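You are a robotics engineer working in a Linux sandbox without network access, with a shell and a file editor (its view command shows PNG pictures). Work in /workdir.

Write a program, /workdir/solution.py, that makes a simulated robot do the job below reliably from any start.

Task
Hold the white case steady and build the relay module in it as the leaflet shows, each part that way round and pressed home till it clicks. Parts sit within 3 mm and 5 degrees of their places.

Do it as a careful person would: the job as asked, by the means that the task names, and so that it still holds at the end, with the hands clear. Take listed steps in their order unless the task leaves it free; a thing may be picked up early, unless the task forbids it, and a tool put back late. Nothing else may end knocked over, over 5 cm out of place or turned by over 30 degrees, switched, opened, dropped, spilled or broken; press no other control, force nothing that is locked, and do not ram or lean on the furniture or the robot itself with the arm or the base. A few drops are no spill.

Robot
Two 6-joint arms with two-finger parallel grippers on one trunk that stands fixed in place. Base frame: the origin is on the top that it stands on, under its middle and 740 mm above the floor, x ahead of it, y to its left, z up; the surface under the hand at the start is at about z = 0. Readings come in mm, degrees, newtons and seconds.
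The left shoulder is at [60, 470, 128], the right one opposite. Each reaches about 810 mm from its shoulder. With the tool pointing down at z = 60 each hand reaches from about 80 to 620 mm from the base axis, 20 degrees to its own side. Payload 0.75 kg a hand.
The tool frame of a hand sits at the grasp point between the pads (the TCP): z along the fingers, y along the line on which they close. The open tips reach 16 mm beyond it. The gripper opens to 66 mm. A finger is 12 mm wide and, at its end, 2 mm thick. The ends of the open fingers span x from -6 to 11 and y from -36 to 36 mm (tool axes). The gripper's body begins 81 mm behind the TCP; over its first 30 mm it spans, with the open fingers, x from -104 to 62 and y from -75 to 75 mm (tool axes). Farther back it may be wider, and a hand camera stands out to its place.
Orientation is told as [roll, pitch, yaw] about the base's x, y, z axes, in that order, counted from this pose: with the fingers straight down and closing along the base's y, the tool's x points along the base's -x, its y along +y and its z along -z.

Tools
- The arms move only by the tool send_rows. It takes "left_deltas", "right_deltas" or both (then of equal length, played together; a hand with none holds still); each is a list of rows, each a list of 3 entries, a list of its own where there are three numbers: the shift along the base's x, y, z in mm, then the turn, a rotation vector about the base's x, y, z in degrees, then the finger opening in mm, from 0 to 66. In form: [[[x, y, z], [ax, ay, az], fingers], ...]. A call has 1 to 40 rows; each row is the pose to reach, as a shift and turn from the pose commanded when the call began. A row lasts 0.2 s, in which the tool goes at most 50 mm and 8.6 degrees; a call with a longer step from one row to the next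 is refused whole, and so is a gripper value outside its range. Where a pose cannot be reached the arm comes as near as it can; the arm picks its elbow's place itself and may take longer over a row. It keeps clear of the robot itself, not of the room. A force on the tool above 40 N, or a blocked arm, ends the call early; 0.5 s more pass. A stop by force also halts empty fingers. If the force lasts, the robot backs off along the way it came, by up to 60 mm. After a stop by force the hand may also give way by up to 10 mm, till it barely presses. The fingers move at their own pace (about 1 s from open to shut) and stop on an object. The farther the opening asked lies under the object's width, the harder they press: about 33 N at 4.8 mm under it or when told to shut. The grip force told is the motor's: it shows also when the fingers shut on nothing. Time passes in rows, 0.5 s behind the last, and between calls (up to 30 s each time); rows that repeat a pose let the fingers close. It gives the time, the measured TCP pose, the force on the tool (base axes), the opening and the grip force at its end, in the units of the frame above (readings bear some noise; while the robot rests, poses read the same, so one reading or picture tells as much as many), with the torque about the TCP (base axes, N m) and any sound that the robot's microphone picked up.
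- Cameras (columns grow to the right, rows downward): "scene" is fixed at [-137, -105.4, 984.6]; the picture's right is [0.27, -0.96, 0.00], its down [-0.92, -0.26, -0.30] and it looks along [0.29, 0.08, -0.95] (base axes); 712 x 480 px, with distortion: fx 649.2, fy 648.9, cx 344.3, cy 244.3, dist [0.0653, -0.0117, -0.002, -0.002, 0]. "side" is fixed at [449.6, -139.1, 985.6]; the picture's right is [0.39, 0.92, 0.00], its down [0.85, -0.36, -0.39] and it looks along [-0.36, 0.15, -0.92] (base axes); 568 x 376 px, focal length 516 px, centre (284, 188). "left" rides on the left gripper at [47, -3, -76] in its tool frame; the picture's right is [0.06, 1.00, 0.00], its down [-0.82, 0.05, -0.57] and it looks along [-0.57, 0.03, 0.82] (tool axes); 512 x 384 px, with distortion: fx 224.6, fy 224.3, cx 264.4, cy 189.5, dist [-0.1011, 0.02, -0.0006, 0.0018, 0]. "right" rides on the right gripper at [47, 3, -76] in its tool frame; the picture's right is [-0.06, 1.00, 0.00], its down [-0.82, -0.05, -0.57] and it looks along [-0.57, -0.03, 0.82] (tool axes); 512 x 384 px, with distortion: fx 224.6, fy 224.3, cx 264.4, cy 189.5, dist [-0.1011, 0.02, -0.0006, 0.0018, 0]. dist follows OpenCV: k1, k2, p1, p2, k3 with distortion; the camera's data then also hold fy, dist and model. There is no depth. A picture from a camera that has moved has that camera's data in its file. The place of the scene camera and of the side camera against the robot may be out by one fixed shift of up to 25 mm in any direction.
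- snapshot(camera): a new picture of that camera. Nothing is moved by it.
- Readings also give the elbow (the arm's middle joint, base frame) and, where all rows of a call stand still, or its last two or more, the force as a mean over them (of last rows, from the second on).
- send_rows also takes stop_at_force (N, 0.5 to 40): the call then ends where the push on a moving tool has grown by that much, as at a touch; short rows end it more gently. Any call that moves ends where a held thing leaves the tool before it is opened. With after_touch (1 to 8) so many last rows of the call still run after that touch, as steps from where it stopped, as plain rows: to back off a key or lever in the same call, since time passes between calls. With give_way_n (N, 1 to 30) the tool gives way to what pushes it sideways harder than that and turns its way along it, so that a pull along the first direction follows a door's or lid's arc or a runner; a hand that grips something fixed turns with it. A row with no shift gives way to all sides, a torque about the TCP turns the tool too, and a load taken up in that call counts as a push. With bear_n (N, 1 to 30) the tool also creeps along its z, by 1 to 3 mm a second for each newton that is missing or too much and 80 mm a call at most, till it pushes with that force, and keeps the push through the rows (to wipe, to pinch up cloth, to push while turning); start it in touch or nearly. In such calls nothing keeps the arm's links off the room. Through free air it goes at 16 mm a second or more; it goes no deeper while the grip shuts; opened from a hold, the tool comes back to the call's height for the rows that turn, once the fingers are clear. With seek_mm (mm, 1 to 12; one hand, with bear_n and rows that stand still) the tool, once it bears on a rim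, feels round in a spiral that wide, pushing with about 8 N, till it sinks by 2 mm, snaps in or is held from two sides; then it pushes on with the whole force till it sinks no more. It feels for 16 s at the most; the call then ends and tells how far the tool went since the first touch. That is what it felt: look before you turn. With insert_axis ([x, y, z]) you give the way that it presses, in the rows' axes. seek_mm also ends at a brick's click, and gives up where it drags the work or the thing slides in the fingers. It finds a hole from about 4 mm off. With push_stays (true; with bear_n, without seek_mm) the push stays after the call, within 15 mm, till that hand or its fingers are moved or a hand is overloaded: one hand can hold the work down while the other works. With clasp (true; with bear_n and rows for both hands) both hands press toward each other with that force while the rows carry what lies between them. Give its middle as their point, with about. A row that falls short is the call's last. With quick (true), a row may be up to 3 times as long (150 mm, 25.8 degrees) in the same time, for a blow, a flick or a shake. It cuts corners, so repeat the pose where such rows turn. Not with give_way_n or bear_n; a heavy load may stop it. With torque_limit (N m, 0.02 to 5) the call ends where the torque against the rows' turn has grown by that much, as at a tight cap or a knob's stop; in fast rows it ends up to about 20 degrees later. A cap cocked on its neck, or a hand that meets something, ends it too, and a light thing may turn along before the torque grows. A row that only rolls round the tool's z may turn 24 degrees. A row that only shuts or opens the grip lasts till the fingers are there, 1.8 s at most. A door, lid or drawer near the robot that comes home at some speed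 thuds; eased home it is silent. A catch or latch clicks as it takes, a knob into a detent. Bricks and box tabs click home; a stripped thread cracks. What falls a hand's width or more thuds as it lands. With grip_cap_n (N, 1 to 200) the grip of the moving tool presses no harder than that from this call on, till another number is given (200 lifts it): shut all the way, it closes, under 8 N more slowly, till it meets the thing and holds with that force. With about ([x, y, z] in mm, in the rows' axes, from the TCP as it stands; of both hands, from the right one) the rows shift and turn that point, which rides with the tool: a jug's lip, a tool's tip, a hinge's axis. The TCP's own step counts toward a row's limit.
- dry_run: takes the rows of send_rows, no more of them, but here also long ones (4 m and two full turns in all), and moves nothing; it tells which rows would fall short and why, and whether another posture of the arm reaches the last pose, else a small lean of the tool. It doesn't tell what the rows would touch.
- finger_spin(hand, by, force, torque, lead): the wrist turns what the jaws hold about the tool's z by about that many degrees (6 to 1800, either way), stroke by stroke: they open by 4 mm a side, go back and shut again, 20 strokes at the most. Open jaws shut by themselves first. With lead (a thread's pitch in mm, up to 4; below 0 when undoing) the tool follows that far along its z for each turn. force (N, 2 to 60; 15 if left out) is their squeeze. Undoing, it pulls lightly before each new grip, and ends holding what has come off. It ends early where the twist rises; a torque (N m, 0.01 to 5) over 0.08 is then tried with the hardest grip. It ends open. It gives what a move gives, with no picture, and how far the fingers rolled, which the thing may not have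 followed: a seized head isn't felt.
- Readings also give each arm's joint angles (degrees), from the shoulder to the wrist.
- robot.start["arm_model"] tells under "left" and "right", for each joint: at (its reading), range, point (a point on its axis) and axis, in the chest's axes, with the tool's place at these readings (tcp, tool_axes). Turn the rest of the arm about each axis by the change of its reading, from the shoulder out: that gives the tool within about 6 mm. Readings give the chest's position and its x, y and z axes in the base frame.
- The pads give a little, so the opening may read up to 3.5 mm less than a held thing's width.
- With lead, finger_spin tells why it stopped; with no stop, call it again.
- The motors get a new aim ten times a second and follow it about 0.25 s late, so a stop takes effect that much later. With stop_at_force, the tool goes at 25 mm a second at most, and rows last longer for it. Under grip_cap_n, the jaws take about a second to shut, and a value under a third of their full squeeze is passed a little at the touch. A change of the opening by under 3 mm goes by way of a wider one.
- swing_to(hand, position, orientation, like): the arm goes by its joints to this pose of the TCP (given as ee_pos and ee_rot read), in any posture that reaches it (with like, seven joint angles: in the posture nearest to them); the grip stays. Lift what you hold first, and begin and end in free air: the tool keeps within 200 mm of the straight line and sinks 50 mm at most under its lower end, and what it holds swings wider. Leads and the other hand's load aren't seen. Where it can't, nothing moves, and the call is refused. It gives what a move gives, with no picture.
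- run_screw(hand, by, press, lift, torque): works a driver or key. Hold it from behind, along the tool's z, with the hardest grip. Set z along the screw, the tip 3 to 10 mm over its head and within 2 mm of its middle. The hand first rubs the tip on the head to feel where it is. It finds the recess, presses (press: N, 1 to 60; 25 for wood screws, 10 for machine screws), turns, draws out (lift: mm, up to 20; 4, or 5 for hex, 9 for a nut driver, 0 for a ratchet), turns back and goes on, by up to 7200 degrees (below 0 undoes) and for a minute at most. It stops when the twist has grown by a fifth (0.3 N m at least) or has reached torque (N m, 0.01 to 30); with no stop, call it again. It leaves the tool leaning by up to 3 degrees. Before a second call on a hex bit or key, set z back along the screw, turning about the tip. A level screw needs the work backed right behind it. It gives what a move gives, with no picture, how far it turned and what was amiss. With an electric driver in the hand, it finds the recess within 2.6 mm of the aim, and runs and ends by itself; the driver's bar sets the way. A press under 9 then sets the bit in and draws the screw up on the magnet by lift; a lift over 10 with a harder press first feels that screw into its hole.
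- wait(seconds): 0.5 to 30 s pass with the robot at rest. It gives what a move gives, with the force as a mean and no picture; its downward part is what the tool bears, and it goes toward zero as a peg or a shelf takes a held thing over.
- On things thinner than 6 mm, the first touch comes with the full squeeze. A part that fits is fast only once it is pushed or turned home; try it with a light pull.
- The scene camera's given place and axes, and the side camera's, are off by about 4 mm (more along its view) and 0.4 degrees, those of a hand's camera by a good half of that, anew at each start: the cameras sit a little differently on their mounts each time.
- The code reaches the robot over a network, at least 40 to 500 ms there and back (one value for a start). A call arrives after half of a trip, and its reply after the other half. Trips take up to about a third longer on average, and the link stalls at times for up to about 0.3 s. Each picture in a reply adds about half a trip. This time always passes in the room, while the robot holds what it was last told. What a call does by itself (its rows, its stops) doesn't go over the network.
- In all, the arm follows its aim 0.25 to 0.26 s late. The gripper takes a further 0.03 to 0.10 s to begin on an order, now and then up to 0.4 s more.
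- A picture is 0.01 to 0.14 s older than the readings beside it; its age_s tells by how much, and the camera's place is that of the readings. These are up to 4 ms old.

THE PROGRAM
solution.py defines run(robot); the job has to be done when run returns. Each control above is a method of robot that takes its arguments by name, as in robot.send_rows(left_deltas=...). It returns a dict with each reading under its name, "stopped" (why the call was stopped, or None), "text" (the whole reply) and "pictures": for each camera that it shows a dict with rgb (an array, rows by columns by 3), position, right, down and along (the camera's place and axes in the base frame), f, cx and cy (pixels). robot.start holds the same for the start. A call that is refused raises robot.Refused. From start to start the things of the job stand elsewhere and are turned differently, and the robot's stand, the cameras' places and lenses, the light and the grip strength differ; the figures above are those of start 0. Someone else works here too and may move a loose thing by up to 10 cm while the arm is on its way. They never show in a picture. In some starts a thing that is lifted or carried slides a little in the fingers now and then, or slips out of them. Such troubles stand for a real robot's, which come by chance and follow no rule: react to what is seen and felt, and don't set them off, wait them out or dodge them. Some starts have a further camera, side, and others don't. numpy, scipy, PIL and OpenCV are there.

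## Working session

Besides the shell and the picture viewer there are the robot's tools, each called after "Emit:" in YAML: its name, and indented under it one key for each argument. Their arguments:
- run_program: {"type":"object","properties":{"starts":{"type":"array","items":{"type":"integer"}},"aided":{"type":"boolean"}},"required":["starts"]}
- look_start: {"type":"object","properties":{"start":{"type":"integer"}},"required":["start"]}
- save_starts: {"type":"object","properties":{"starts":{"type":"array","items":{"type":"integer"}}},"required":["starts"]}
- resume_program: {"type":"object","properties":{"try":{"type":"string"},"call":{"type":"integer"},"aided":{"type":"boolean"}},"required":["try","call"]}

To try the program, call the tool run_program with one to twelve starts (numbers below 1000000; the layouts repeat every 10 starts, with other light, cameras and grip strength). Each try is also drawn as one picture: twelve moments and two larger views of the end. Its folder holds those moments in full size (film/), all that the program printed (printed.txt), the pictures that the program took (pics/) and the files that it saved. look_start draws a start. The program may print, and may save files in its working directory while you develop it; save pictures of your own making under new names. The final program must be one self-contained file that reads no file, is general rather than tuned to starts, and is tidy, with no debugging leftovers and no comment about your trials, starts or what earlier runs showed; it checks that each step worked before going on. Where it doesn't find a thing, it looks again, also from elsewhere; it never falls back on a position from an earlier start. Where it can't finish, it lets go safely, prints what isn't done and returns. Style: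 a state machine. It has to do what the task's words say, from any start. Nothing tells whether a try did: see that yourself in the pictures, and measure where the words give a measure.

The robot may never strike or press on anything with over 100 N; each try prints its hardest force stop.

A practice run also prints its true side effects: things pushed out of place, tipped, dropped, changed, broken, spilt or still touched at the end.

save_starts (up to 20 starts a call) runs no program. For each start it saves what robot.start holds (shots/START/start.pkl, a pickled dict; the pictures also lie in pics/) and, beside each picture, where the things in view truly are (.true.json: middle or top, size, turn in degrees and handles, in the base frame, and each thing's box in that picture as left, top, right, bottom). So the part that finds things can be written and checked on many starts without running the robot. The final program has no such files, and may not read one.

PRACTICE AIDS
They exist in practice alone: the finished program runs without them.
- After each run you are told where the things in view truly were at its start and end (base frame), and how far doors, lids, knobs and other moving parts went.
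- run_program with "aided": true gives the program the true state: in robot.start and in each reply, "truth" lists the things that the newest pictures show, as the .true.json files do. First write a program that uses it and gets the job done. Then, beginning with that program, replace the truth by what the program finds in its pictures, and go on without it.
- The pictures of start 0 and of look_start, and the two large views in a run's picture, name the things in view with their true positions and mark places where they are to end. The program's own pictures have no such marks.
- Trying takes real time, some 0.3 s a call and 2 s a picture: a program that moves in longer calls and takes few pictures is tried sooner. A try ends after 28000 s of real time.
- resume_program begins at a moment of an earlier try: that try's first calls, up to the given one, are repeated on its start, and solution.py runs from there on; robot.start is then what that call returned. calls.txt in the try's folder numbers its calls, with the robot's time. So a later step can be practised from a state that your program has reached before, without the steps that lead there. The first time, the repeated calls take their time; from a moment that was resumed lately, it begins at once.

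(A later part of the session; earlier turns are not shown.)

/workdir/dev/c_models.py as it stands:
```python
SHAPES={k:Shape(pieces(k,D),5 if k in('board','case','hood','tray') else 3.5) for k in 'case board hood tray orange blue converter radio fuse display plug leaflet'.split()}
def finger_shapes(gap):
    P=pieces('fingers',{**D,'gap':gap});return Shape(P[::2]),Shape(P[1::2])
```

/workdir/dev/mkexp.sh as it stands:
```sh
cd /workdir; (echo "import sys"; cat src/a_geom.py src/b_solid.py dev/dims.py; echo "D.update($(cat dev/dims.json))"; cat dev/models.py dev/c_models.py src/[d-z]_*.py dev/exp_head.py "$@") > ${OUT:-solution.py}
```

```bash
        arm, grasp = self.arms[self.hold.hand], inverse(self.case.pose()) @ self.holder.pose
        goal = place @ grasp
        arm.slide(goal, speed=4, free=False)
        for _ in range(3):
            arm.aim_at(stepped(arm.aim, 0.7 * step_between(arm.pose, goal) * [1, 1, 0, 0, 0, 1]), speed=3, rest=1, free=False)
        reached = arm.pose @ inverse(grasp)
        self.case.put(None, upright(*reached[:2, 3], 0, yaw_of(reached)))
        self.free_case()
        self.spot(self.look(arm), self.case)

    def pick(self, take):
        arm, part = self.arms[take.hand], take.thing
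        self.grasp(take)
        part.put(arm, squared(inverse(arm.pose) @ part.pose(arm), inverse(take.grasp)))
        arm.slide(above(arm.pose, 12), speed=5)
        arm.rise(STANDOFF - 12)
        self.watch(self.look(arm), part, JUST_TAKEN)

    def lay(self, part, place):
        """Sets a held part down on the table."""
        arm = part.host
        self.go(arm, above(place @ inverse(part.place), STANDOFF))
        self.watch(self.look(arm), part)
        arm.slide(above(place @ inverse(part.place), 8))
        arm.settle(above(place @ inverse(part.place), 8), 1.5, tries=2)
        arm.slide(above(place @ inverse(part.place), -3), speed=3, free=False)
        part.put(None, place)
        self.let_go(arm, GRIPS[part.kind])

    def aligned(self, step, part, gap):
        """The tool's pose with the held part so far short of its home."""
        return self.case.pose(part.host) @ step.short_of_home(gap) @ inverse(part.place)

    def offset(self, step, part):
        """Where the held part is from its home: along the way in, across it, and turned."""
        error = step_between(step.home, inverse(self.case.pose(part.host)) @ part.pose())
        along = error[:3] @ step.axis
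        return -along, error[:3] - along * step.axis, error[3:]

    def push_axis(self, step):
        return self.case.pose(self.arms[step.hand])[:3, :3] @ step.axis

    def preview(self, step, grasp):
        """Sights the case with the empty hand, from where it will hold a part that hides it."""
        arm, before = self.arms[step.hand], step.short_of_home(step.depth + 3) @ grasp
        self.go(arm, above(self.case.pose() @ before, 40), OPEN)
        self.spot(self.look(arm), self.case)
        arm.slide(above(self.case.pose(arm) @ before, 12))
        self.track(self.look(arm), self.case, NEAR)

    def keep_in_sight(self, step, part):
        """Follows the held part, and the case as far as the part leaves it in sight."""
        view = self.look(part.host)
        self.watch(view, part)
        if not step.hides_case:
            return self.track(view, self.case, STEADY)
        found = self.measure(view, self.case, STEADY)
        if found.count > 60 and found.support > GOOD_FIT:
            self.note(view, self.case, found, charted=False)

    def line_up(self, step, part):
        arm = part.host
        self.go(arm, above(self.aligned(step, part, step.depth + 8), 35))
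        view = self.look(arm)
        self.watch(view, part)
        if not step.hides_case:
            self.spot(view, self.case)
        arm.slide(self.aligned(step, part, step.depth + 8), speed=10)
        for tolerance in (0.7, 0.7, 0.7, 0.9, 1.2, 1.6):
            self.keep_in_sight(step, part)
            gap, across, turned = self.offset(step, part)
            if gap < step.depth + 4.5 and norm(across) < tolerance and norm(turned) < 1.5 * tolerance:
                return
            arm.settle(self.aligned(step, part, step.depth + 3), 0.5, self.push_axis(step), tries=3)
        raise Trouble(f'the {part.name} would not line up')

    def press_down(self, step, part, has_clicked):
        """Presses a part that is lined up; where it sits on a rim, the hand feels round for the way in."""
        arm, axis = part.host, self.push_axis(step)
        arm.slide(self.aligned(step, part, 1.0), speed=3, free=False)
        for force in (7, 14, 22):
            if has_clicked() or (force > 7 and self.offset(step, part)[0] > step.depth - 2):
                break
            arm.check(arm.aim_at(arm.aim_to_push(self.aligned(step, part, 0), force * axis), speed=4, rest=1, free=False))
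        if not has_clicked():
            arm.play([arm.aim] * 3, free=False, bear_n=18, seek_mm=4, insert_axis=axis.tolist())

    def press_sideways(self, step, part, has_clicked):
        """Pushes a plug in while the other hand pushes back as hard."""
        arm, holder = part.host, self.holder
        goal, stand = self.aligned(step, part, 4.0), holder.pose
        line = unit((stand @ PAD - part.pose())[:3, 3] * [1, 1, 0])
        arm.slide(goal, speed=3, free=False)
        for force in (1.5, 3, 4.5, 6, 8, 10):
            if has_clicked() or max(norm((holder.pose - stand)[:3, 3]), norm((arm.pose - goal)[:3, 3])) > 9:
                break
            self.link.ramp({arm: arm.aim_to_push(goal, force * line), holder: holder.aim_to_push(stand, -force * line)})
        self.link.ramp({arm: arm.aim_for(arm.pose), holder: holder.aim_for(holder.pose)})

    def back_off(self, step, part):
        """Draws a part that has not gone home out again."""
        arm = part.host
        gap = self.offset(step, part)[0]
        if gap < step.depth + 8:
            goal = shift(*self.push_axis(step) * (gap - step.depth - 8)) @ arm.pose
            arm.slide(goal, speed=4, free=False)
            arm.settle(goal, 2.0, tries=3)
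E
cat > ../src/k_job.py <<'E'
# ----------------------------------------------------------------------------
# The job, as a state machine.
# ----------------------------------------------------------------------------

State = Enum('State', 'SURVEY FIND CHOOSE MAKE_ROOM RELAY HOLD PICK BRACE ALIGN PRESS RELEASE RECOVER FINISH END')
TRIES_A_STEP = 7


class Job(Worker):
    """Each state is a method that does its work, checks it, and returns the next state."""

    def __init__(self, robot):
        super().__init__(robot)
        self.state, self.done, self.plan = State.SURVEY, [], Plan()
        self.tries, self.trouble, self.rearranged = 0, None, 0

    def run(self):
        while self.state is not State.END:
            try:
                self.state = getattr(self, 'on_' + self.state.name.lower())()
            except Trouble as trouble:
                print(f'{self.state.name}: {trouble}')
                self.tries, self.trouble = self.tries + 1, trouble
                giving_up = self.state is State.FINISH and self.tries > TRIES_A_STEP + 3
                self.state = State.END if giving_up else State.FINISH if self.tries > TRIES_A_STEP else State.RECOVER
        missing = [step.name for step in STEPS[len(self.done):]]
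        print('Not done: ' + ', '.join(missing) if missing else 'The module is built.')

    @property
    def step(self):
        return STEPS[len(self.done)]

    @property
    def part(self):
        return self.plan.take.thing

    def has_clicked(self):
        return self.link.clicks > self.clicks_before

    def clear_hands(self):
        self.free_case()
        for arm in self.arms.values():
            self.rest(arm)

    def on_survey(self):
        for arm in self.arms.values():
            self.rest(arm)
            self.calibrate(arm)
        self.find_leaflet(self.overviews())
        return State.FIND

    def on_find(self):
        """Finds whatever has no known place."""
        self.clear_hands()
        views = self.overviews()
        for kind in dict.fromkeys(thing.kind for thing in self.lost()):
            self.find([thing for thing in self.lost() if thing.kind == kind], views)
        board, rails = self.things['board'], self.things['rails']
        if rails.place is None:
            rails.put(None, above(board.pose(), -board.rest_height()))
        return State.CHOOSE

    def on_choose(self):
        if len(self.done) == len(STEPS):
            return State.FINISH
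        if self.lost():
            return State.FIND
        if self.berth is None:
            self.berth = self.case.pose().copy()
        step, held = self.step, self.load(self.arms[self.step.hand])
        parts = [held] if held else [plug for plug in self.plugs if not plug.host] if step.is_sideways else [self.things[step.name]]
        self.plan = self.best_plan(step, parts)
        if self.plan.score < ENOUGH and self.rearranged < 3:
            self.rearranged += 1
            room = paired(self.takes(step), self.holds(step)).score
            if room < ENOUGH:
                self.target = self.roomier_place(step, room)
                if self.target[1]:
                    return State.MAKE_ROOM
            if not parts[0].host and room > 2 * self.plan.score:
                self.target = self.handier_place(step, parts[0], self.plan.score)
                if self.target[1]:
                    return State.RELAY
        if not self.plan.take:
            raise Trouble(f'there is no room to put the {step.name} in')
        return State.HOLD

    def on_make_room(self):
        place, hold = self.target
        self.clear_hands()
        self.hold_case(hold)
        self.slide_case(place)
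        return State.CHOOSE

    def on_relay(self):
        place, take = self.target
        self.clear_hands()
        self.pick(take)
        self.lay(take.thing, place)
        return State.CHOOSE

    def on_hold(self):
        step, hold = self.step, self.plan.hold
        if hold is not self.hold:
            self.free_case()
            self.rest(self.arms[hold.hand if step.is_sideways else step.hand])
            if not step.is_sideways:
                self.hold_case(hold)
        return State.PICK

    def on_pick(self):
        if not isinstance(self.part.host, Arm):
            if self.step.hides_case:
                self.preview(self.step, self.plan.take.grasp)
            self.pick(self.plan.take)
        self.clicks_before = self.link.clicks
        return State.BRACE if self.step.is_sideways else State.ALIGN

    def on_brace(self):
        self.rest(self.part.host)
        self.brace_case(self.step, self.plan.hold)
        return State.ALIGN

    def on_align(self):
        self.line_up(self.step, self.part)
        return State.PRESS

    def on_press(self):
        step, part = self.step, self.part
        (self.press_sideways if step.is_sideways else self.press_down)(step, part, self.has_clicked)
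        self.keep_in_sight(step, part)
        if not self.has_clicked() or self.offset(step, part)[0] > 4.5:
            self.back_off(step, part)
            raise Trouble(f'the {part.name} did not click home')
        return State.RELEASE

    def on_release(self):
        step, part, arm = self.step, self.part, self.part.host
        part.put(self.case, step.home)
        self.done.append(step.name)
        self.tries = self.rearranged = 0
        self.let_go(arm, GRIPS[step.kind])
        view = self.look(arm)
        self.track(view, self.case, NEAR)
        self.measure(view, part, CLOSE)
        return State.CHOOSE

    def on_recover(self):
        """Takes stock after a trouble: what is still held, and what has to be looked for."""
        for arm in self.arms.values():
            load = self.load(arm)
            if load and not GRIPS[load.kind].is_met_by(arm.gap):
                load.put(None, None)
            if arm is not self.holder:
                arm.relax()
                if not self.load(arm):
                    arm.grip(min(arm.gap + 14, OPEN))
                arm.rise(min(STANDOFF, 130 - arm.pose[2, 3]))
        if self.hold and not self.hold.grip.is_met_by(self.holder.gap):
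            self.free_case()
        thing = getattr(self.trouble, 'thing', None)
        if isinstance(self.trouble, Missing) and not isinstance(thing.host, Arm):
            thing.root().put(None, None)
        if thing is self.case and not self.hold:
            self.berth = None
        return State.CHOOSE

    def on_finish(self):
        self.clear_hands()
        return State.END


def run(robot):
    Job(robot).run()
E
cat > /tmp/p1.py <<'E'
from ed import sub
sub('src/a_geom.py',("from dataclasses import dataclass\n","from contextlib import contextmanager\nfrom dataclasses import dataclass\nfrom enum import Enum\n"))
sub('src/g_things.py',('''    pitches: tuple       # leans of the hand, the best first
''','''    pitches: tuple       # leans of the hand, the best first

    def grasps(self):
        """Every grasp, with a small cost for being less handy."""
        return [(grasp_pose(self, yaw, pitch), 0.03 * rank) for yaw in self.yaws for rank, pitch in enumerate(self.pitches)]

    def is_met_by(self, gap):
        return abs(gap - self.width + 1) < 3.5
'''),('''    depth: float         # from meeting the rim to home
''','''    depth: float         # from meeting the rim to home

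    @property
    def is_sideways(self):
        return self.axis is not DOWN

    @property
    def hides_case(self):
        return self.kind in ('board', 'hood')

    def short_of_home(self, gap):
        return shift(*-self.axis * gap) @ self.home
'''))
sub('src/f_arm.py',('''        self.aim = self.read_pose

''','''        self.aim, self.adrift = self.read_pose, True

'''),('''        if 'out of reach' in reply['text']:
            self.aim = tcp_at(self.hand, self.reading + self.droop)
        elif free and not reply['stopped']:
''','''        if 'out of reach' in reply['text']:
            self.aim, self.adrift = tcp_at(self.hand, self.reading + self.droop), True
        elif free and not reply['stopped']:
'''),('''    def aim_to_push(self, goal, force, lever=np.zeros(3)):
        """The aim that draws the arm to the goal and there makes it push with a force, at a lever from the TCP."""
        path = self.line(goal)
''','''    def relax(self):
        """Takes any push off the hand."""
        aim = self.aim_for(self.pose)
        if norm(step_between(self.aim, aim)) > 1:
            self.aim_at(aim, free=False)

    def aim_to_push(self, goal, force):
        """The aim that draws the arm to the goal and there makes its pads push with a force."""
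        path, lever = self.line(goal), goal[:3, :3] @ PAD[:3, 3]
'''),('''        aimed = joints - self.offsets + self.droop
        pose = tcp_at(self.hand, aimed)
''','''        aimed = joints - self.offsets + USUAL_DROOP
        pose = tcp_at(self.hand, aimed)
'''),('''        self.aim = self.read_pose if 'is now the measured' in reply['text'] else pose
        self.check(reply)
''','''        self.adrift = 'is now the measured' in reply['text']
        self.aim, self.droop = self.read_pose if self.adrift else pose, USUAL_DROOP
        self.check(reply)
'''),('''        """Goes to a posture nearby by the joints."""''','''        """Goes to a posture nearby by the joints; this also makes the aim known exactly."""'''),
('''        straight = np.abs(path[:, 4]) < 10
''','''        straight = np.abs(path[:, 4]) < 10
        straight[0] |= self.adrift
'''),('''        return self.follow(self.line(goal), opening, speed, **options)
''','''        return self.follow(self.line(goal), opening, speed, **options)

    def rise(self, height):
        """Goes straight up, as far as the arm reaches."""
        for share in (1, 0.7, 0.4) if height > 5 else ():
            goal = shift(z=share * height) @ self.pose
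            if reachable(self.hand, goal, self.joints) is not None:
                return self.slide(goal)
'''),("arm.aim, arm.droop = arm.read_pose, USUAL_DROOP","arm.aim, arm.droop, arm.adrift = arm.read_pose, USUAL_DROOP, True"),
("        self.clicks = 0\n","        self.clicks = self.pops = 0\n"),
("        self.clicks += any(sound in str(reply.get('heard')) for sound in ('snap', 'click'))\n","        heard = str(reply.get('heard'))\n        self.clicks += heard.count('snap') + heard.count('click')\n        self.pops += heard.count('pop')\n"))
sub('src/e_kin.py',("OPEN = 66.0\n","OPEN = 66.0\nPAD = shift(3, 0, 10)\n"))
s=open('/workdir/src/h_job.py').read()
a=s.index('    def look_round');b=s.index('    def find_leaflet')
s=s[:a]+'''    def look_round(self, things, point):
        """Looks round a point with the nearer free hand, for things of one kind."""
        for hand in sorted(HANDS, key=lambda hand: norm(shoulder(hand)[:2] - point)):
            arm = self.arms[hand]
            pose = None if arm is self.holder or self.load(arm) else self.lookout(arm, point)
            if pose is not None:
                self.go(arm, pose, OPEN)
                view, things = self.look(arm), list(things)
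                for found in self.search(view, things[0], point, 130, count=2 + len(things)):
                    if things and found.quality > GOOD_FIND and not self.is_taken(things[0], found.seen):
                        self.note(view, things.pop(0), found)
                return

    def find(self, things, views):
        """Finds things of one kind by a hand's camera: where the fixed cameras suggest, else all over the table."""
        hints = [(found, view) for view in views for found in self.search(view, things[0], *TABLE, count=3 + 2 * len(things))]
        hints = sorted((hint for hint in hints if hint[0].quality > 0.25), key=lambda hint: -hint[0].quality)
        tried = []
        for point in [found.seen[:2, 3] for found, _ in hints] + [np.array(point, float) for point in SCAN]:
            left = [thing for thing in things if thing.place is None]
            if left and all(norm(point - other) > 35 for other in tried + [t.place[:2, 3] for t in things if t not in left]):
                tried.append(point)
                self.look_round(left, point)
        for thing, view in itertools.product(things, views):
            if thing.place is None:
                raise Trouble(f'the {thing.name} is nowhere to be seen')
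            for found in [found for found, source in hints if source is view]:
                error = step_between(thing.pose(), view.pose @ found.pose)
                if found.quality > GOOD_FIND and norm(error[:2]) < 20 + norm(thing.shape.high) / 2 and norm(error[3:]) < 15:
                    self.chart.confirm(thing, Sighting(view, found.pose))
                    break

'''+s[b:]
open('/workdir/src/h_job.py','w').write(s)
sub('src/h_job.py',("PAD = shift(3, 0, 10)\n",""),('''def above(pose, height):''','''class Moved(Trouble):
    """A thing was found near where it should be."""

    def __init__(self, thing):
        super().__init__(f'the {thing.name} has moved')
        self.thing = thing


def above(pose, height):'''),("('case', 'board', 'hood', 'tray', 'leaflet', 'rails')","('tray', 'case', 'board', 'hood', 'leaflet', 'rails')"),
('''        self.holder = None

''','''        self.hold = self.berth = None

    @property
    def holder(self):
        return self.hold and self.arms[self.hold.hand]

    def lost(self):
        return [thing for thing in self.things.values() if thing.place is None and thing.kind not in ('leaflet', 'rails')]

'''),('''    def lookout(self''','''    def rest(self, arm):
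        if norm(step_between(arm.pose, REST_POSES[arm.hand])) > 30:
            self.go(arm, REST_POSES[arm.hand], None if self.load(arm) else OPEN)

    def lookout(self'''))
E
python - < /tmp/p1.py; cat > exp_head.py <<'E'
import pickle,time,json,glob,traceback,io,os
np.set_printoptions(precision=1,suppress=True,linewidth=200)
class Rec:
    def __init__(s,r):s.r=r;s.start=r.start;s.log=[];s.Refused=r.Refused;s.notes=[];s.base=0;s.t0=time.time()
    def __getattr__(s,n):
        def f(**k):
            r=getattr(s.r,n)(**k);s.log.append((n,k,r))
            if s.said() not in([],['taken']):print('  !',len(s.log),s.said())
            return r
        return f
    def said(s):return [x[:260] for x in s.log[-1][2]['text'].split('\n') if not x.startswith(('left_','right_','t:','chest','left j','right j','stops so','hardest'))]
    def save(s):
        for n,k,r in s.log:
            for p in r.get('pictures',{}).values():p['rgb']=cv2.imencode('.png',p['rgb'])[1]
        pickle.dump((s.start,s.log),open('log.pkl','wb'));pickle.dump(s.notes,open('notes.pkl','wb'))
def truth_pose(t):return upright(t['centre'][0],t['centre'][1],t['foot_top_z'][0],t['yaw'])
REC=None
def _named():
    N={('shape',k):v for k,v in SHAPES.items()};N.update({('step',s.name):s for s in STEPS});N.update({('grip',k):v for k,v in GRIPS.items()});N['brace',0]=BRACE
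    N.update({('state',s.name):s for s in State});N.update({('class',k):v for k,v in globals().items() if isinstance(v,type) and v.__module__==Shape.__module__});N['robot',0]=REC;return N
class Pk(pickle.Pickler):
    def persistent_id(s,o):return s.ids.get(id(o))
class Unpk(pickle.Unpickler):
    def persistent_load(s,p):return _named()[tuple(p.split('|')) if p[-1]!='0' or p.startswith('step') else (p.split('|')[0],0)]
def checkpoint(job,tag):
    n=len(REC.log)+REC.base;keep=job.link.reply,job.trouble;job.link.reply=None
    if job.trouble:job.trouble=(type(job.trouble).__name__,getattr(job.trouble,'thing',None))
    p=Pk(open(f'ck_{n}.pkl','wb'),4);p.ids={id(v):f'{k[0]}|{k[1]}' for k,v in _named().items()}
    if not os.path.exists(f'ck_{n}.done'):p.dump(job)
    job.link.reply,job.trouble=keep;print('CK',n,f'({len(REC.log)})',tag,f'{time.time()-REC.t0:.0f}s')
def restore(run,n):
    job=Unpk(open(glob.glob(f'/workdir/runs/{run}*/ck_{n}.pkl')[0],'rb')).load();REC.base=n;job.link.reply=REC.start
    if job.trouble:k,t=job.trouble;job.trouble=globals()[k](t or 'earlier')
    for k,v in vars(Job(REC)).items():vars(job).setdefault(k,v)
    return job
_measure=Bench.measure
def measure(job,view,thing,level,guess=None):
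    g=thing.pose(view.eye.arm) if guess is None else guess
    f=_measure(job,view,thing,level,guess);e=f.edges
    if VERBOSE>(guess is not None):print('   see',len(REC.log),thing.name,f'sup {f.support:.2f} n {f.count}',to_twist(inverse(g@shift(*thing.shape.middle))@f.seen@shift(*thing.shape.middle)).round(1),f'tilt {tilt_of(f.seen):.1f} z {f.seen[2,3]:.1f}')
    call=max([i for i,x in enumerate(REC.log) if x[0]=='snapshot' and x[1]['camera']==view.eye.source],default=-1)
    if e is not None:REC.notes.append(dict(call=call,name=thing.name,kind=thing.kind,pose=f.pose,guess=inverse(view.pose)@g,held=isinstance(thing.host,Arm),cam=view.given,mount=view.eye.arm and view.eye.arm.mount,given_mount=view.eye.arm and view.eye.arm.given_mount,support=f.support,a=view.project(apply(f.pose,e.points-e.halves*.5)).astype('f2'),b=view.project(apply(f.pose,e.points+e.halves*.5)).astype('f2'),w=e.weight.astype('f2')))
    return f
Bench.measure=measure
_rate=Bench.rate
def rate(job,view,thing,guess):
    f=_rate(job,view,thing,guess)
    if VERBOSE:print(f'   rate {len(REC.log)} {view.eye.source} {thing.name} q {f.quality:.2f} sup {f.support:.2f} at',f.seen[:3,3].round(0),f'{yaw_of(f.seen):.0f} tilt {tilt_of(f.seen):.1f}')
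    return f
Bench.rate=rate
_offset=Worker.offset
def offset(job,step,part):
    o=_offset(job,step,part)
    if VERBOSE:print(f'  offset {len(REC.log)} {o[0]:.1f}',o[1],o[2])
    return o
Worker.offset=offset
def desc(G):
    return f"y{yaw_of(G@FINGERS_DOWN):.0f}p{np.degrees(np.arcsin(G[:3,2]@(turn(z=yaw_of(G@FINGERS_DOWN))[:3,0])))*-1:.0f}" if G is not None else '-'
def _wrap(name):
    f=getattr(Job,name)
    def g(job):
        if name!='on_survey':checkpoint(job,name[3:].upper()+' '+(job.step.name if len(job.done)<len(STEPS) else ''))
        if STOP(job):return State.END
        out=f(job)
        if name=='on_choose' and job.plan.take:P=job.plan;print(f'  plan {P.score:.0f} take {P.take.score:.0f} {P.take.thing.name} {desc(P.take.grasp)} hold {P.hold.score:.0f} {desc(P.hold.grasp)} x {P.hold.grasp[0,3]:.0f}')
        if name in('on_find','on_finish','on_make_room'):report(job)
        return out
    setattr(Job,name,g)
for _n in [n for n in vars(Job) if n.startswith('on_')]:_wrap(_n)
STOP=lambda job:False
VERBOSE=1
def from_truth(job,T):
    n=0
    for t in T:
        k=t['name'].split()[-1]
        if k in('case','board','hood','leaflet'):job.things[k].place=truth_pose(t)
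        if k=='display':job.tray.place=truth_pose(t)@shift(-67,30,-5)
        if k=='plug':job.plugs[n].place=truth_pose(t);n+=1
    job.things['rails'].place=job.things['board'].place@shift(z=-12)
def report(job):
    print(' chart',job.chart.errors[:12],job.chart.errors[24:],[(t.name,*[round(float(x)) for x in(*t.place[:2,3],yaw_of(t.place))]) for t in job.known() if t.host is None and t.kind!='rails'])
class Tee:
    def __init__(s):s.f=open('trace.txt','w');s.o=sys.stdout
    def write(s,x):
        s.f.write(x);s.f.flush();s.line=getattr(s,'line','')+x
        if s.line.endswith('\n'):
            if not s.line.startswith((' ','CK')) or 'pop' in s.line or 'stopped' in s.line:s.o.write(s.line)
            s.line=''
    def flush(s):pass
def main(r):Job(r).run()
def run(robot):
    global REC
    REC=r=Rec(robot);sys.stdout=Tee()
    try:main(r)
    except Exception:print(traceback.format_exc(limit=-4).replace('\n','\n.'))
    finally:print(f'real {time.time()-r.t0:.0f}s cpu {time.process_time():.0f}s');sys.stdout=sys.stdout.o;r.save()
E
cat > /tmp/p2.py <<'E'
from ed import sub
sub('dev/ld.py',("    return pickle.load(open(d+'/log.pkl','rb'))\n","    return unpack(pickle.load(open(d+'/log.pkl','rb')))\ndef unpack(x):\n    for n,k,r in x[1]:\n        for p in r.get('pictures',{}).values():\n            if p['rgb'].ndim<3:p['rgb']=cv2.imdecode(p['rgb'],1)\n    return x\n"))
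sub('dev/sh.py',("s,l=pickle.load(open(d+'/log.pkl','rb'));","s,l=load(d);"),("zip(n['a'],n['b'],n['w'])","zip(n['a'].astype(float),n['b'].astype(float),n['w'])"))
sub('dev/replay.py',("from mont import mont","from mont import mont\nfrom ld import load"),("pickle.load(open(sorted(glob.glob(f'/workdir/runs/{run}*'))[0]+'/log.pkl','rb'))","load(sorted(glob.glob(f'/workdir/runs/{run}*'))[0])"))
E
python - < /tmp/p2.py; OUT=/tmp/lib.py sh mkexp.sh; sh mkexp.sh
cat > plan_test.py <<'E'
exec(open('plan_lib.py').read())
for st in eval(sys.argv[1]):
    job=mk(st);out=[];t0=time.time();job.berth=job.case.pose().copy()
    while len(job.done)<14:
        try:s=Job.__dict__['on_choose'].__closure__[0].cell_contents(job)
        except Trouble as t:out.append(str(t));break
        if s is State.MAKE_ROOM:out.append(f'ROOM{step_between(job.berth,job.target[0])[[0,1,5]].round()} {job.target[1].hand} {job.target[1].score:.0f}');job.case.place=job.target[0];job.hold=None
        elif s is State.RELAY:out.append(f'RELAY{to_twist(job.target[0])[[0,1,5]].round()} {job.target[1].score:.0f}');job.target[1].thing.place=job.target[0];job.hold=None
        else:
            P=job.plan;out.append(f'{job.step.name[:3]} {P.score:.0f}'+('' if P.hold is job.hold else 'H'));job.hold=P.hold;job.part.put(job.case,job.step.home);job.done.append(1);job.rearranged=0
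    print(st,' '.join(out),f'{time.time()-t0:.0f}s',flush=True)
E
(python plan_test.py "range(5)" > /tmp/o1 2>&1 &  python plan_test.py "range(5,10)" > /tmp/o2 2>&1; wait); cat /tmp/o1 /tmp/o2
```

```text
0 boa 13H ora 13H blu 13 blu 14 ora 14 con 14 fus 14 rad 14 hoo 14H dis 16H ROOM[11. 19.  0.] left 15 fro 15H fro 13H ROOM[  0.   0. -10.] right 15 bac 13H bac 9H 9s
1 boa 11H ora 13H blu 13 blu 14 ora 14 con 14 fus 14 rad 14 hoo 13H dis 16H ROOM[11. 19.  0.] left 16 fro 14H ROOM[22.  0. 19.] right 15 fro 14H bac 12H bac 6H 7s
2 boa 13H ora 13H blu 13 blu 14 ora 14 con 14 fus 14 rad 14 hoo 14H dis 16H fro 16H fro 16H bac 8H bac 10H 3s
3 boa 7H ora 12H blu 13 blu 13 ora 14 con 14 fus 15 rad 15 hoo 13H dis 16H fro 16H fro 16H bac 13H bac 7H 3s
4 boa 15H ora 13H blu 13 blu 14 ora 14 con 14 fus 14 rad 14 hoo 16H dis 16H ROOM[22.  0.  0.] right 15 fro 14H fro 16H ROOM[40.  0.  0.] right 15 bac 11H RELAY[  40. -130. -114.] 12 bac 13H 10s
5 boa 12H ora 13H blu 13 blu 14 ora 14 con 14 fus 14 rad 14 hoo 15H dis 16H fro 16H ROOM[ 22.   0. -10.] left 15 fro 15H bac 13H bac 10H 5s
6 boa 12H ora 11H blu 12 blu 12 ora 12 con 13 fus 13 rad 13 hoo 15H dis 16H fro 14H fro 16H bac 9H bac 12H 3s
7 boa 7H ora 12H blu 13 blu 13 ora 14 con 14 fus 15 rad 15 hoo 13H dis 16H fro 16H fro 16H bac 13H RELAY[  90. -130.  -82.] 12 bac 12H 5s
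8 boa 12H ora 12H blu 13 blu 13 ora 14 con 14 fus 15 rad 15 hoo 15H dis 16H fro 13H fro 15H bac 13H bac 9H 3s
9 boa 14H ora 12H blu 13 blu 13 ora 14 con 15 fus 15 rad 15 hoo 16H dis 16H fro 16H fro 9H bac 13H bac 13H 3s
```

```bash
cd /workdir; ls; ls runs | tail -5; wc -l src/*.py; cat mkexp.sh; cat exp_head.py 2>/dev/null || cat dev/exp_head.py
```

```text
dev
old
pics
runs
shots
solution.py
src
start0
v
022_start16
023_start16
024_start16
025_start16
026_start16
   77 src/a_geom.py
  107 src/b_solid.py
  198 src/d_view.py
  134 src/d_wsearch.py
  196 src/e_kin.py
  231 src/f_arm.py
  157 src/g_things.py
  106 src/g_world.py
  265 src/h_job.py
  160 src/i_plan.py
  178 src/j_work.py
  174 src/k_job.py
 1983 total
import pickle,time,json,glob,traceback,io,os
np.set_printoptions(precision=1,suppress=True,linewidth=200)
class Rec:
    def __init__(s,r):s.r=r;s.start=r.start;s.log=[];s.Refused=r.Refused;s.notes=[];s.base=0;s.t0=time.time()
    def __getattr__(s,n):
        def f(**k):
            r=getattr(s.r,n)(**k);s.log.append((n,k,r))
            if s.said() not in([],['taken']):print('  !',len(s.log),s.said())
            return r
        return f
    def said(s):return [x[:260] for x in s.log[-1][2]['text'].split('\n') if not x.startswith(('left_','right_','t:','chest','left j','right j','stops so','hardest'))]
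    def save(s):
        for n,k,r in s.log:
            for p in r.get('pictures',{}).values():p['rgb']=cv2.imencode('.png',p['rgb'])[1]
        pickle.dump((s.start,s.log),open('log.pkl','wb'));pickle.dump(s.notes,open('notes.pkl','wb'))
def truth_pose(t):return upright(t['centre'][0],t['centre'][1],t['foot_top_z'][0],t['yaw'])
REC=None
def _named():
    N={('shape',k):v for k,v in SHAPES.items()};N.update({('step',s.name):s for s in STEPS});N.update({('grip',k):v for k,v in GRIPS.items()});N['brace',0]=BRACE
    N.update({('state',s.name):s for s in State});N.update({('class',k):v for k,v in globals().items() if isinstance(v,type) and v.__module__==Shape.__module__});N['robot',0]=REC;return N
class Pk(pickle.Pickler):
    def persistent_id(s,o):return s.ids.get(id(o))
class Unpk(pickle.Unpickler):
    def persistent_load(s,p):return _named()[tuple(p.split('|')) if p[-1]!='0' or p.startswith('step') else (p.split('|')[0],0)]
def checkpoint(job,tag):
    n=len(REC.log)+REC.base;keep=job.link.reply,job.trouble;job.link.reply=None
    if job.trouble:job.trouble=(type(job.trouble).__name__,getattr(job.trouble,'thing',None))
    p=Pk(open(f'ck_{n}.pkl','wb'),4);p.ids={id(v):f'{k[0]}|{k[1]}' for k,v in _named().items()}
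    if not os.path.exists(f'ck_{n}.done'):p.dump(job)
    job.link.reply,job.trouble=keep;print('CK',n,f'({len(REC.log)})',tag,f'{time.time()-REC.t0:.0f}s')
def restore(run,n):
    job=Unpk(open(glob.glob(f'/workdir/runs/{run}*/ck_{n}.pkl')[0],'rb')).load();REC.base=n;job.link.reply=REC.start
    if job.trouble:k,t=job.trouble;job.trouble=globals()[k](t or 'earlier')
    for k,v in vars(Job(REC)).items():vars(job).setdefault(k,v)
    return job
_measure=Bench.measure
def measure(job,view,thing,level,guess=None):
    g=thing.pose(view.eye.arm) if guess is None else guess
    f=_measure(job,view,thing,level,guess);e=f.edges
    if VERBOSE>(guess is not None):print('   see',len(REC.log),thing.name,f'sup {f.support:.2f} n {f.count}',to_twist(inverse(g@shift(*thing.shape.middle))@f.seen@shift(*thing.shape.middle)).round(1),f'tilt {tilt_of(f.seen):.1f} z {f.seen[2,3]:.1f}')
    call=max([i for i,x in enumerate(REC.log) if x[0]=='snapshot' and x[1]['camera']==view.eye.source],default=-1)
    if e is not None:REC.notes.append(dict(call=call,name=thing.name,kind=thing.kind,pose=f.pose,guess=inverse(view.pose)@g,held=isinstance(thing.host,Arm),cam=view.given,mount=view.eye.arm and view.eye.arm.mount,given_mount=view.eye.arm and view.eye.arm.given_mount,support=f.support,a=view.project(apply(f.pose,e.points-e.halves*.5)).astype('f2'),b=view.project(apply(f.pose,e.points+e.halves*.5)).astype('f2'),w=e.weight.astype('f2')))
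    return f
Bench.measure=measure
_rate=Bench.rate
def rate(job,view,thing,guess):
    f=_rate(job,view,thing,guess)
    if VERBOSE:print(f'   rate {len(REC.log)} {view.eye.source} {thing.name} q {f.quality:.2f} sup {f.support:.2f} at',f.seen[:3,3].round(0),f'{yaw_of(f.seen):.0f} tilt {tilt_of(f.seen):.1f}')
    return f
Bench.rate=rate
_offset=Worker.offset
def offset(job,step,part):
    o=_offset(job,step,part)
    if VERBOSE:print(f'  offset {len(REC.log)} {o[0]:.1f}',o[1],o[2])
    return o
Worker.offset=offset
def desc(G):
    return f"y{yaw_of(G@FINGERS_DOWN):.0f}p{np.degrees(np.arcsin(G[:3,2]@(turn(z=yaw_of(G@FINGERS_DOWN))[:3,0])))*-1:.0f}" if G is not None else '-'
def _wrap(name):
    f=getattr(Job,name)
    def g(job):
        if name!='on_survey':checkpoint(job,name[3:].upper()+' '+(job.step.name if len(job.done)<len(STEPS) else ''))
        if STOP(job):return State.END
        out=f(job)
        if name=='on_choose' and job.plan.take:P=job.plan;print(f'  plan {P.score:.0f} take {P.take.score:.0f} {P.take.thing.name} {desc(P.take.grasp)} hold {P.hold.score:.0f} {desc(P.hold.grasp)} x {P.hold.grasp[0,3]:.0f}')
        if name in('on_find','on_finish','on_make_room'):report(job)
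        return out
    setattr(Job,name,g)
for _n in [n for n in vars(Job) if n.startswith('on_')]:_wrap(_n)
STOP=lambda job:False
VERBOSE=1
def from_truth(job,T):
    n=0
    for t in T:
        k=t['name'].split()[-1]
        if k in('case','board','hood','leaflet'):job.things[k].place=truth_pose(t)
        if k=='display':job.tray.place=truth_pose(t)@shift(-67,30,-5)
        if k=='plug':job.plugs[n].place=truth_pose(t);n+=1
    job.things['rails'].place=job.things['board'].place@shift(z=-12)
def report(job):
    print(' chart',job.chart.errors[:12],job.chart.errors[24:],[(t.name,*[round(float(x)) for x in(*t.place[:2,3],yaw_of(t.place))]) for t in job.known() if t.host is None and t.kind!='rails'])
class Tee:
    def __init__(s):s.f=open('trace.txt','w');s.o=sys.stdout
    def write(s,x):
        s.f.write(x);s.f.flush();s.line=getattr(s,'line','')+x
        if s.line.endswith('\n'):
            if not s.line.startswith((' ','CK')) or 'pop' in s.line or 'stopped' in s.line:s.o.write(s.line)
            s.line=''
    def flush(s):pass
def main(r):Job(r).run()
def run(robot):
    global REC
    REC=r=Rec(robot);sys.stdout=Tee()
    try:main(r)
    except Exception:print(traceback.format_exc(limit=-4).replace('\n','\n.'))
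    finally:print(f'real {time.time()-r.t0:.0f}s cpu {time.process_time():.0f}s');sys.stdout=sys.stdout.o;r.save()cat: mkexp.sh: No such file or directory
```

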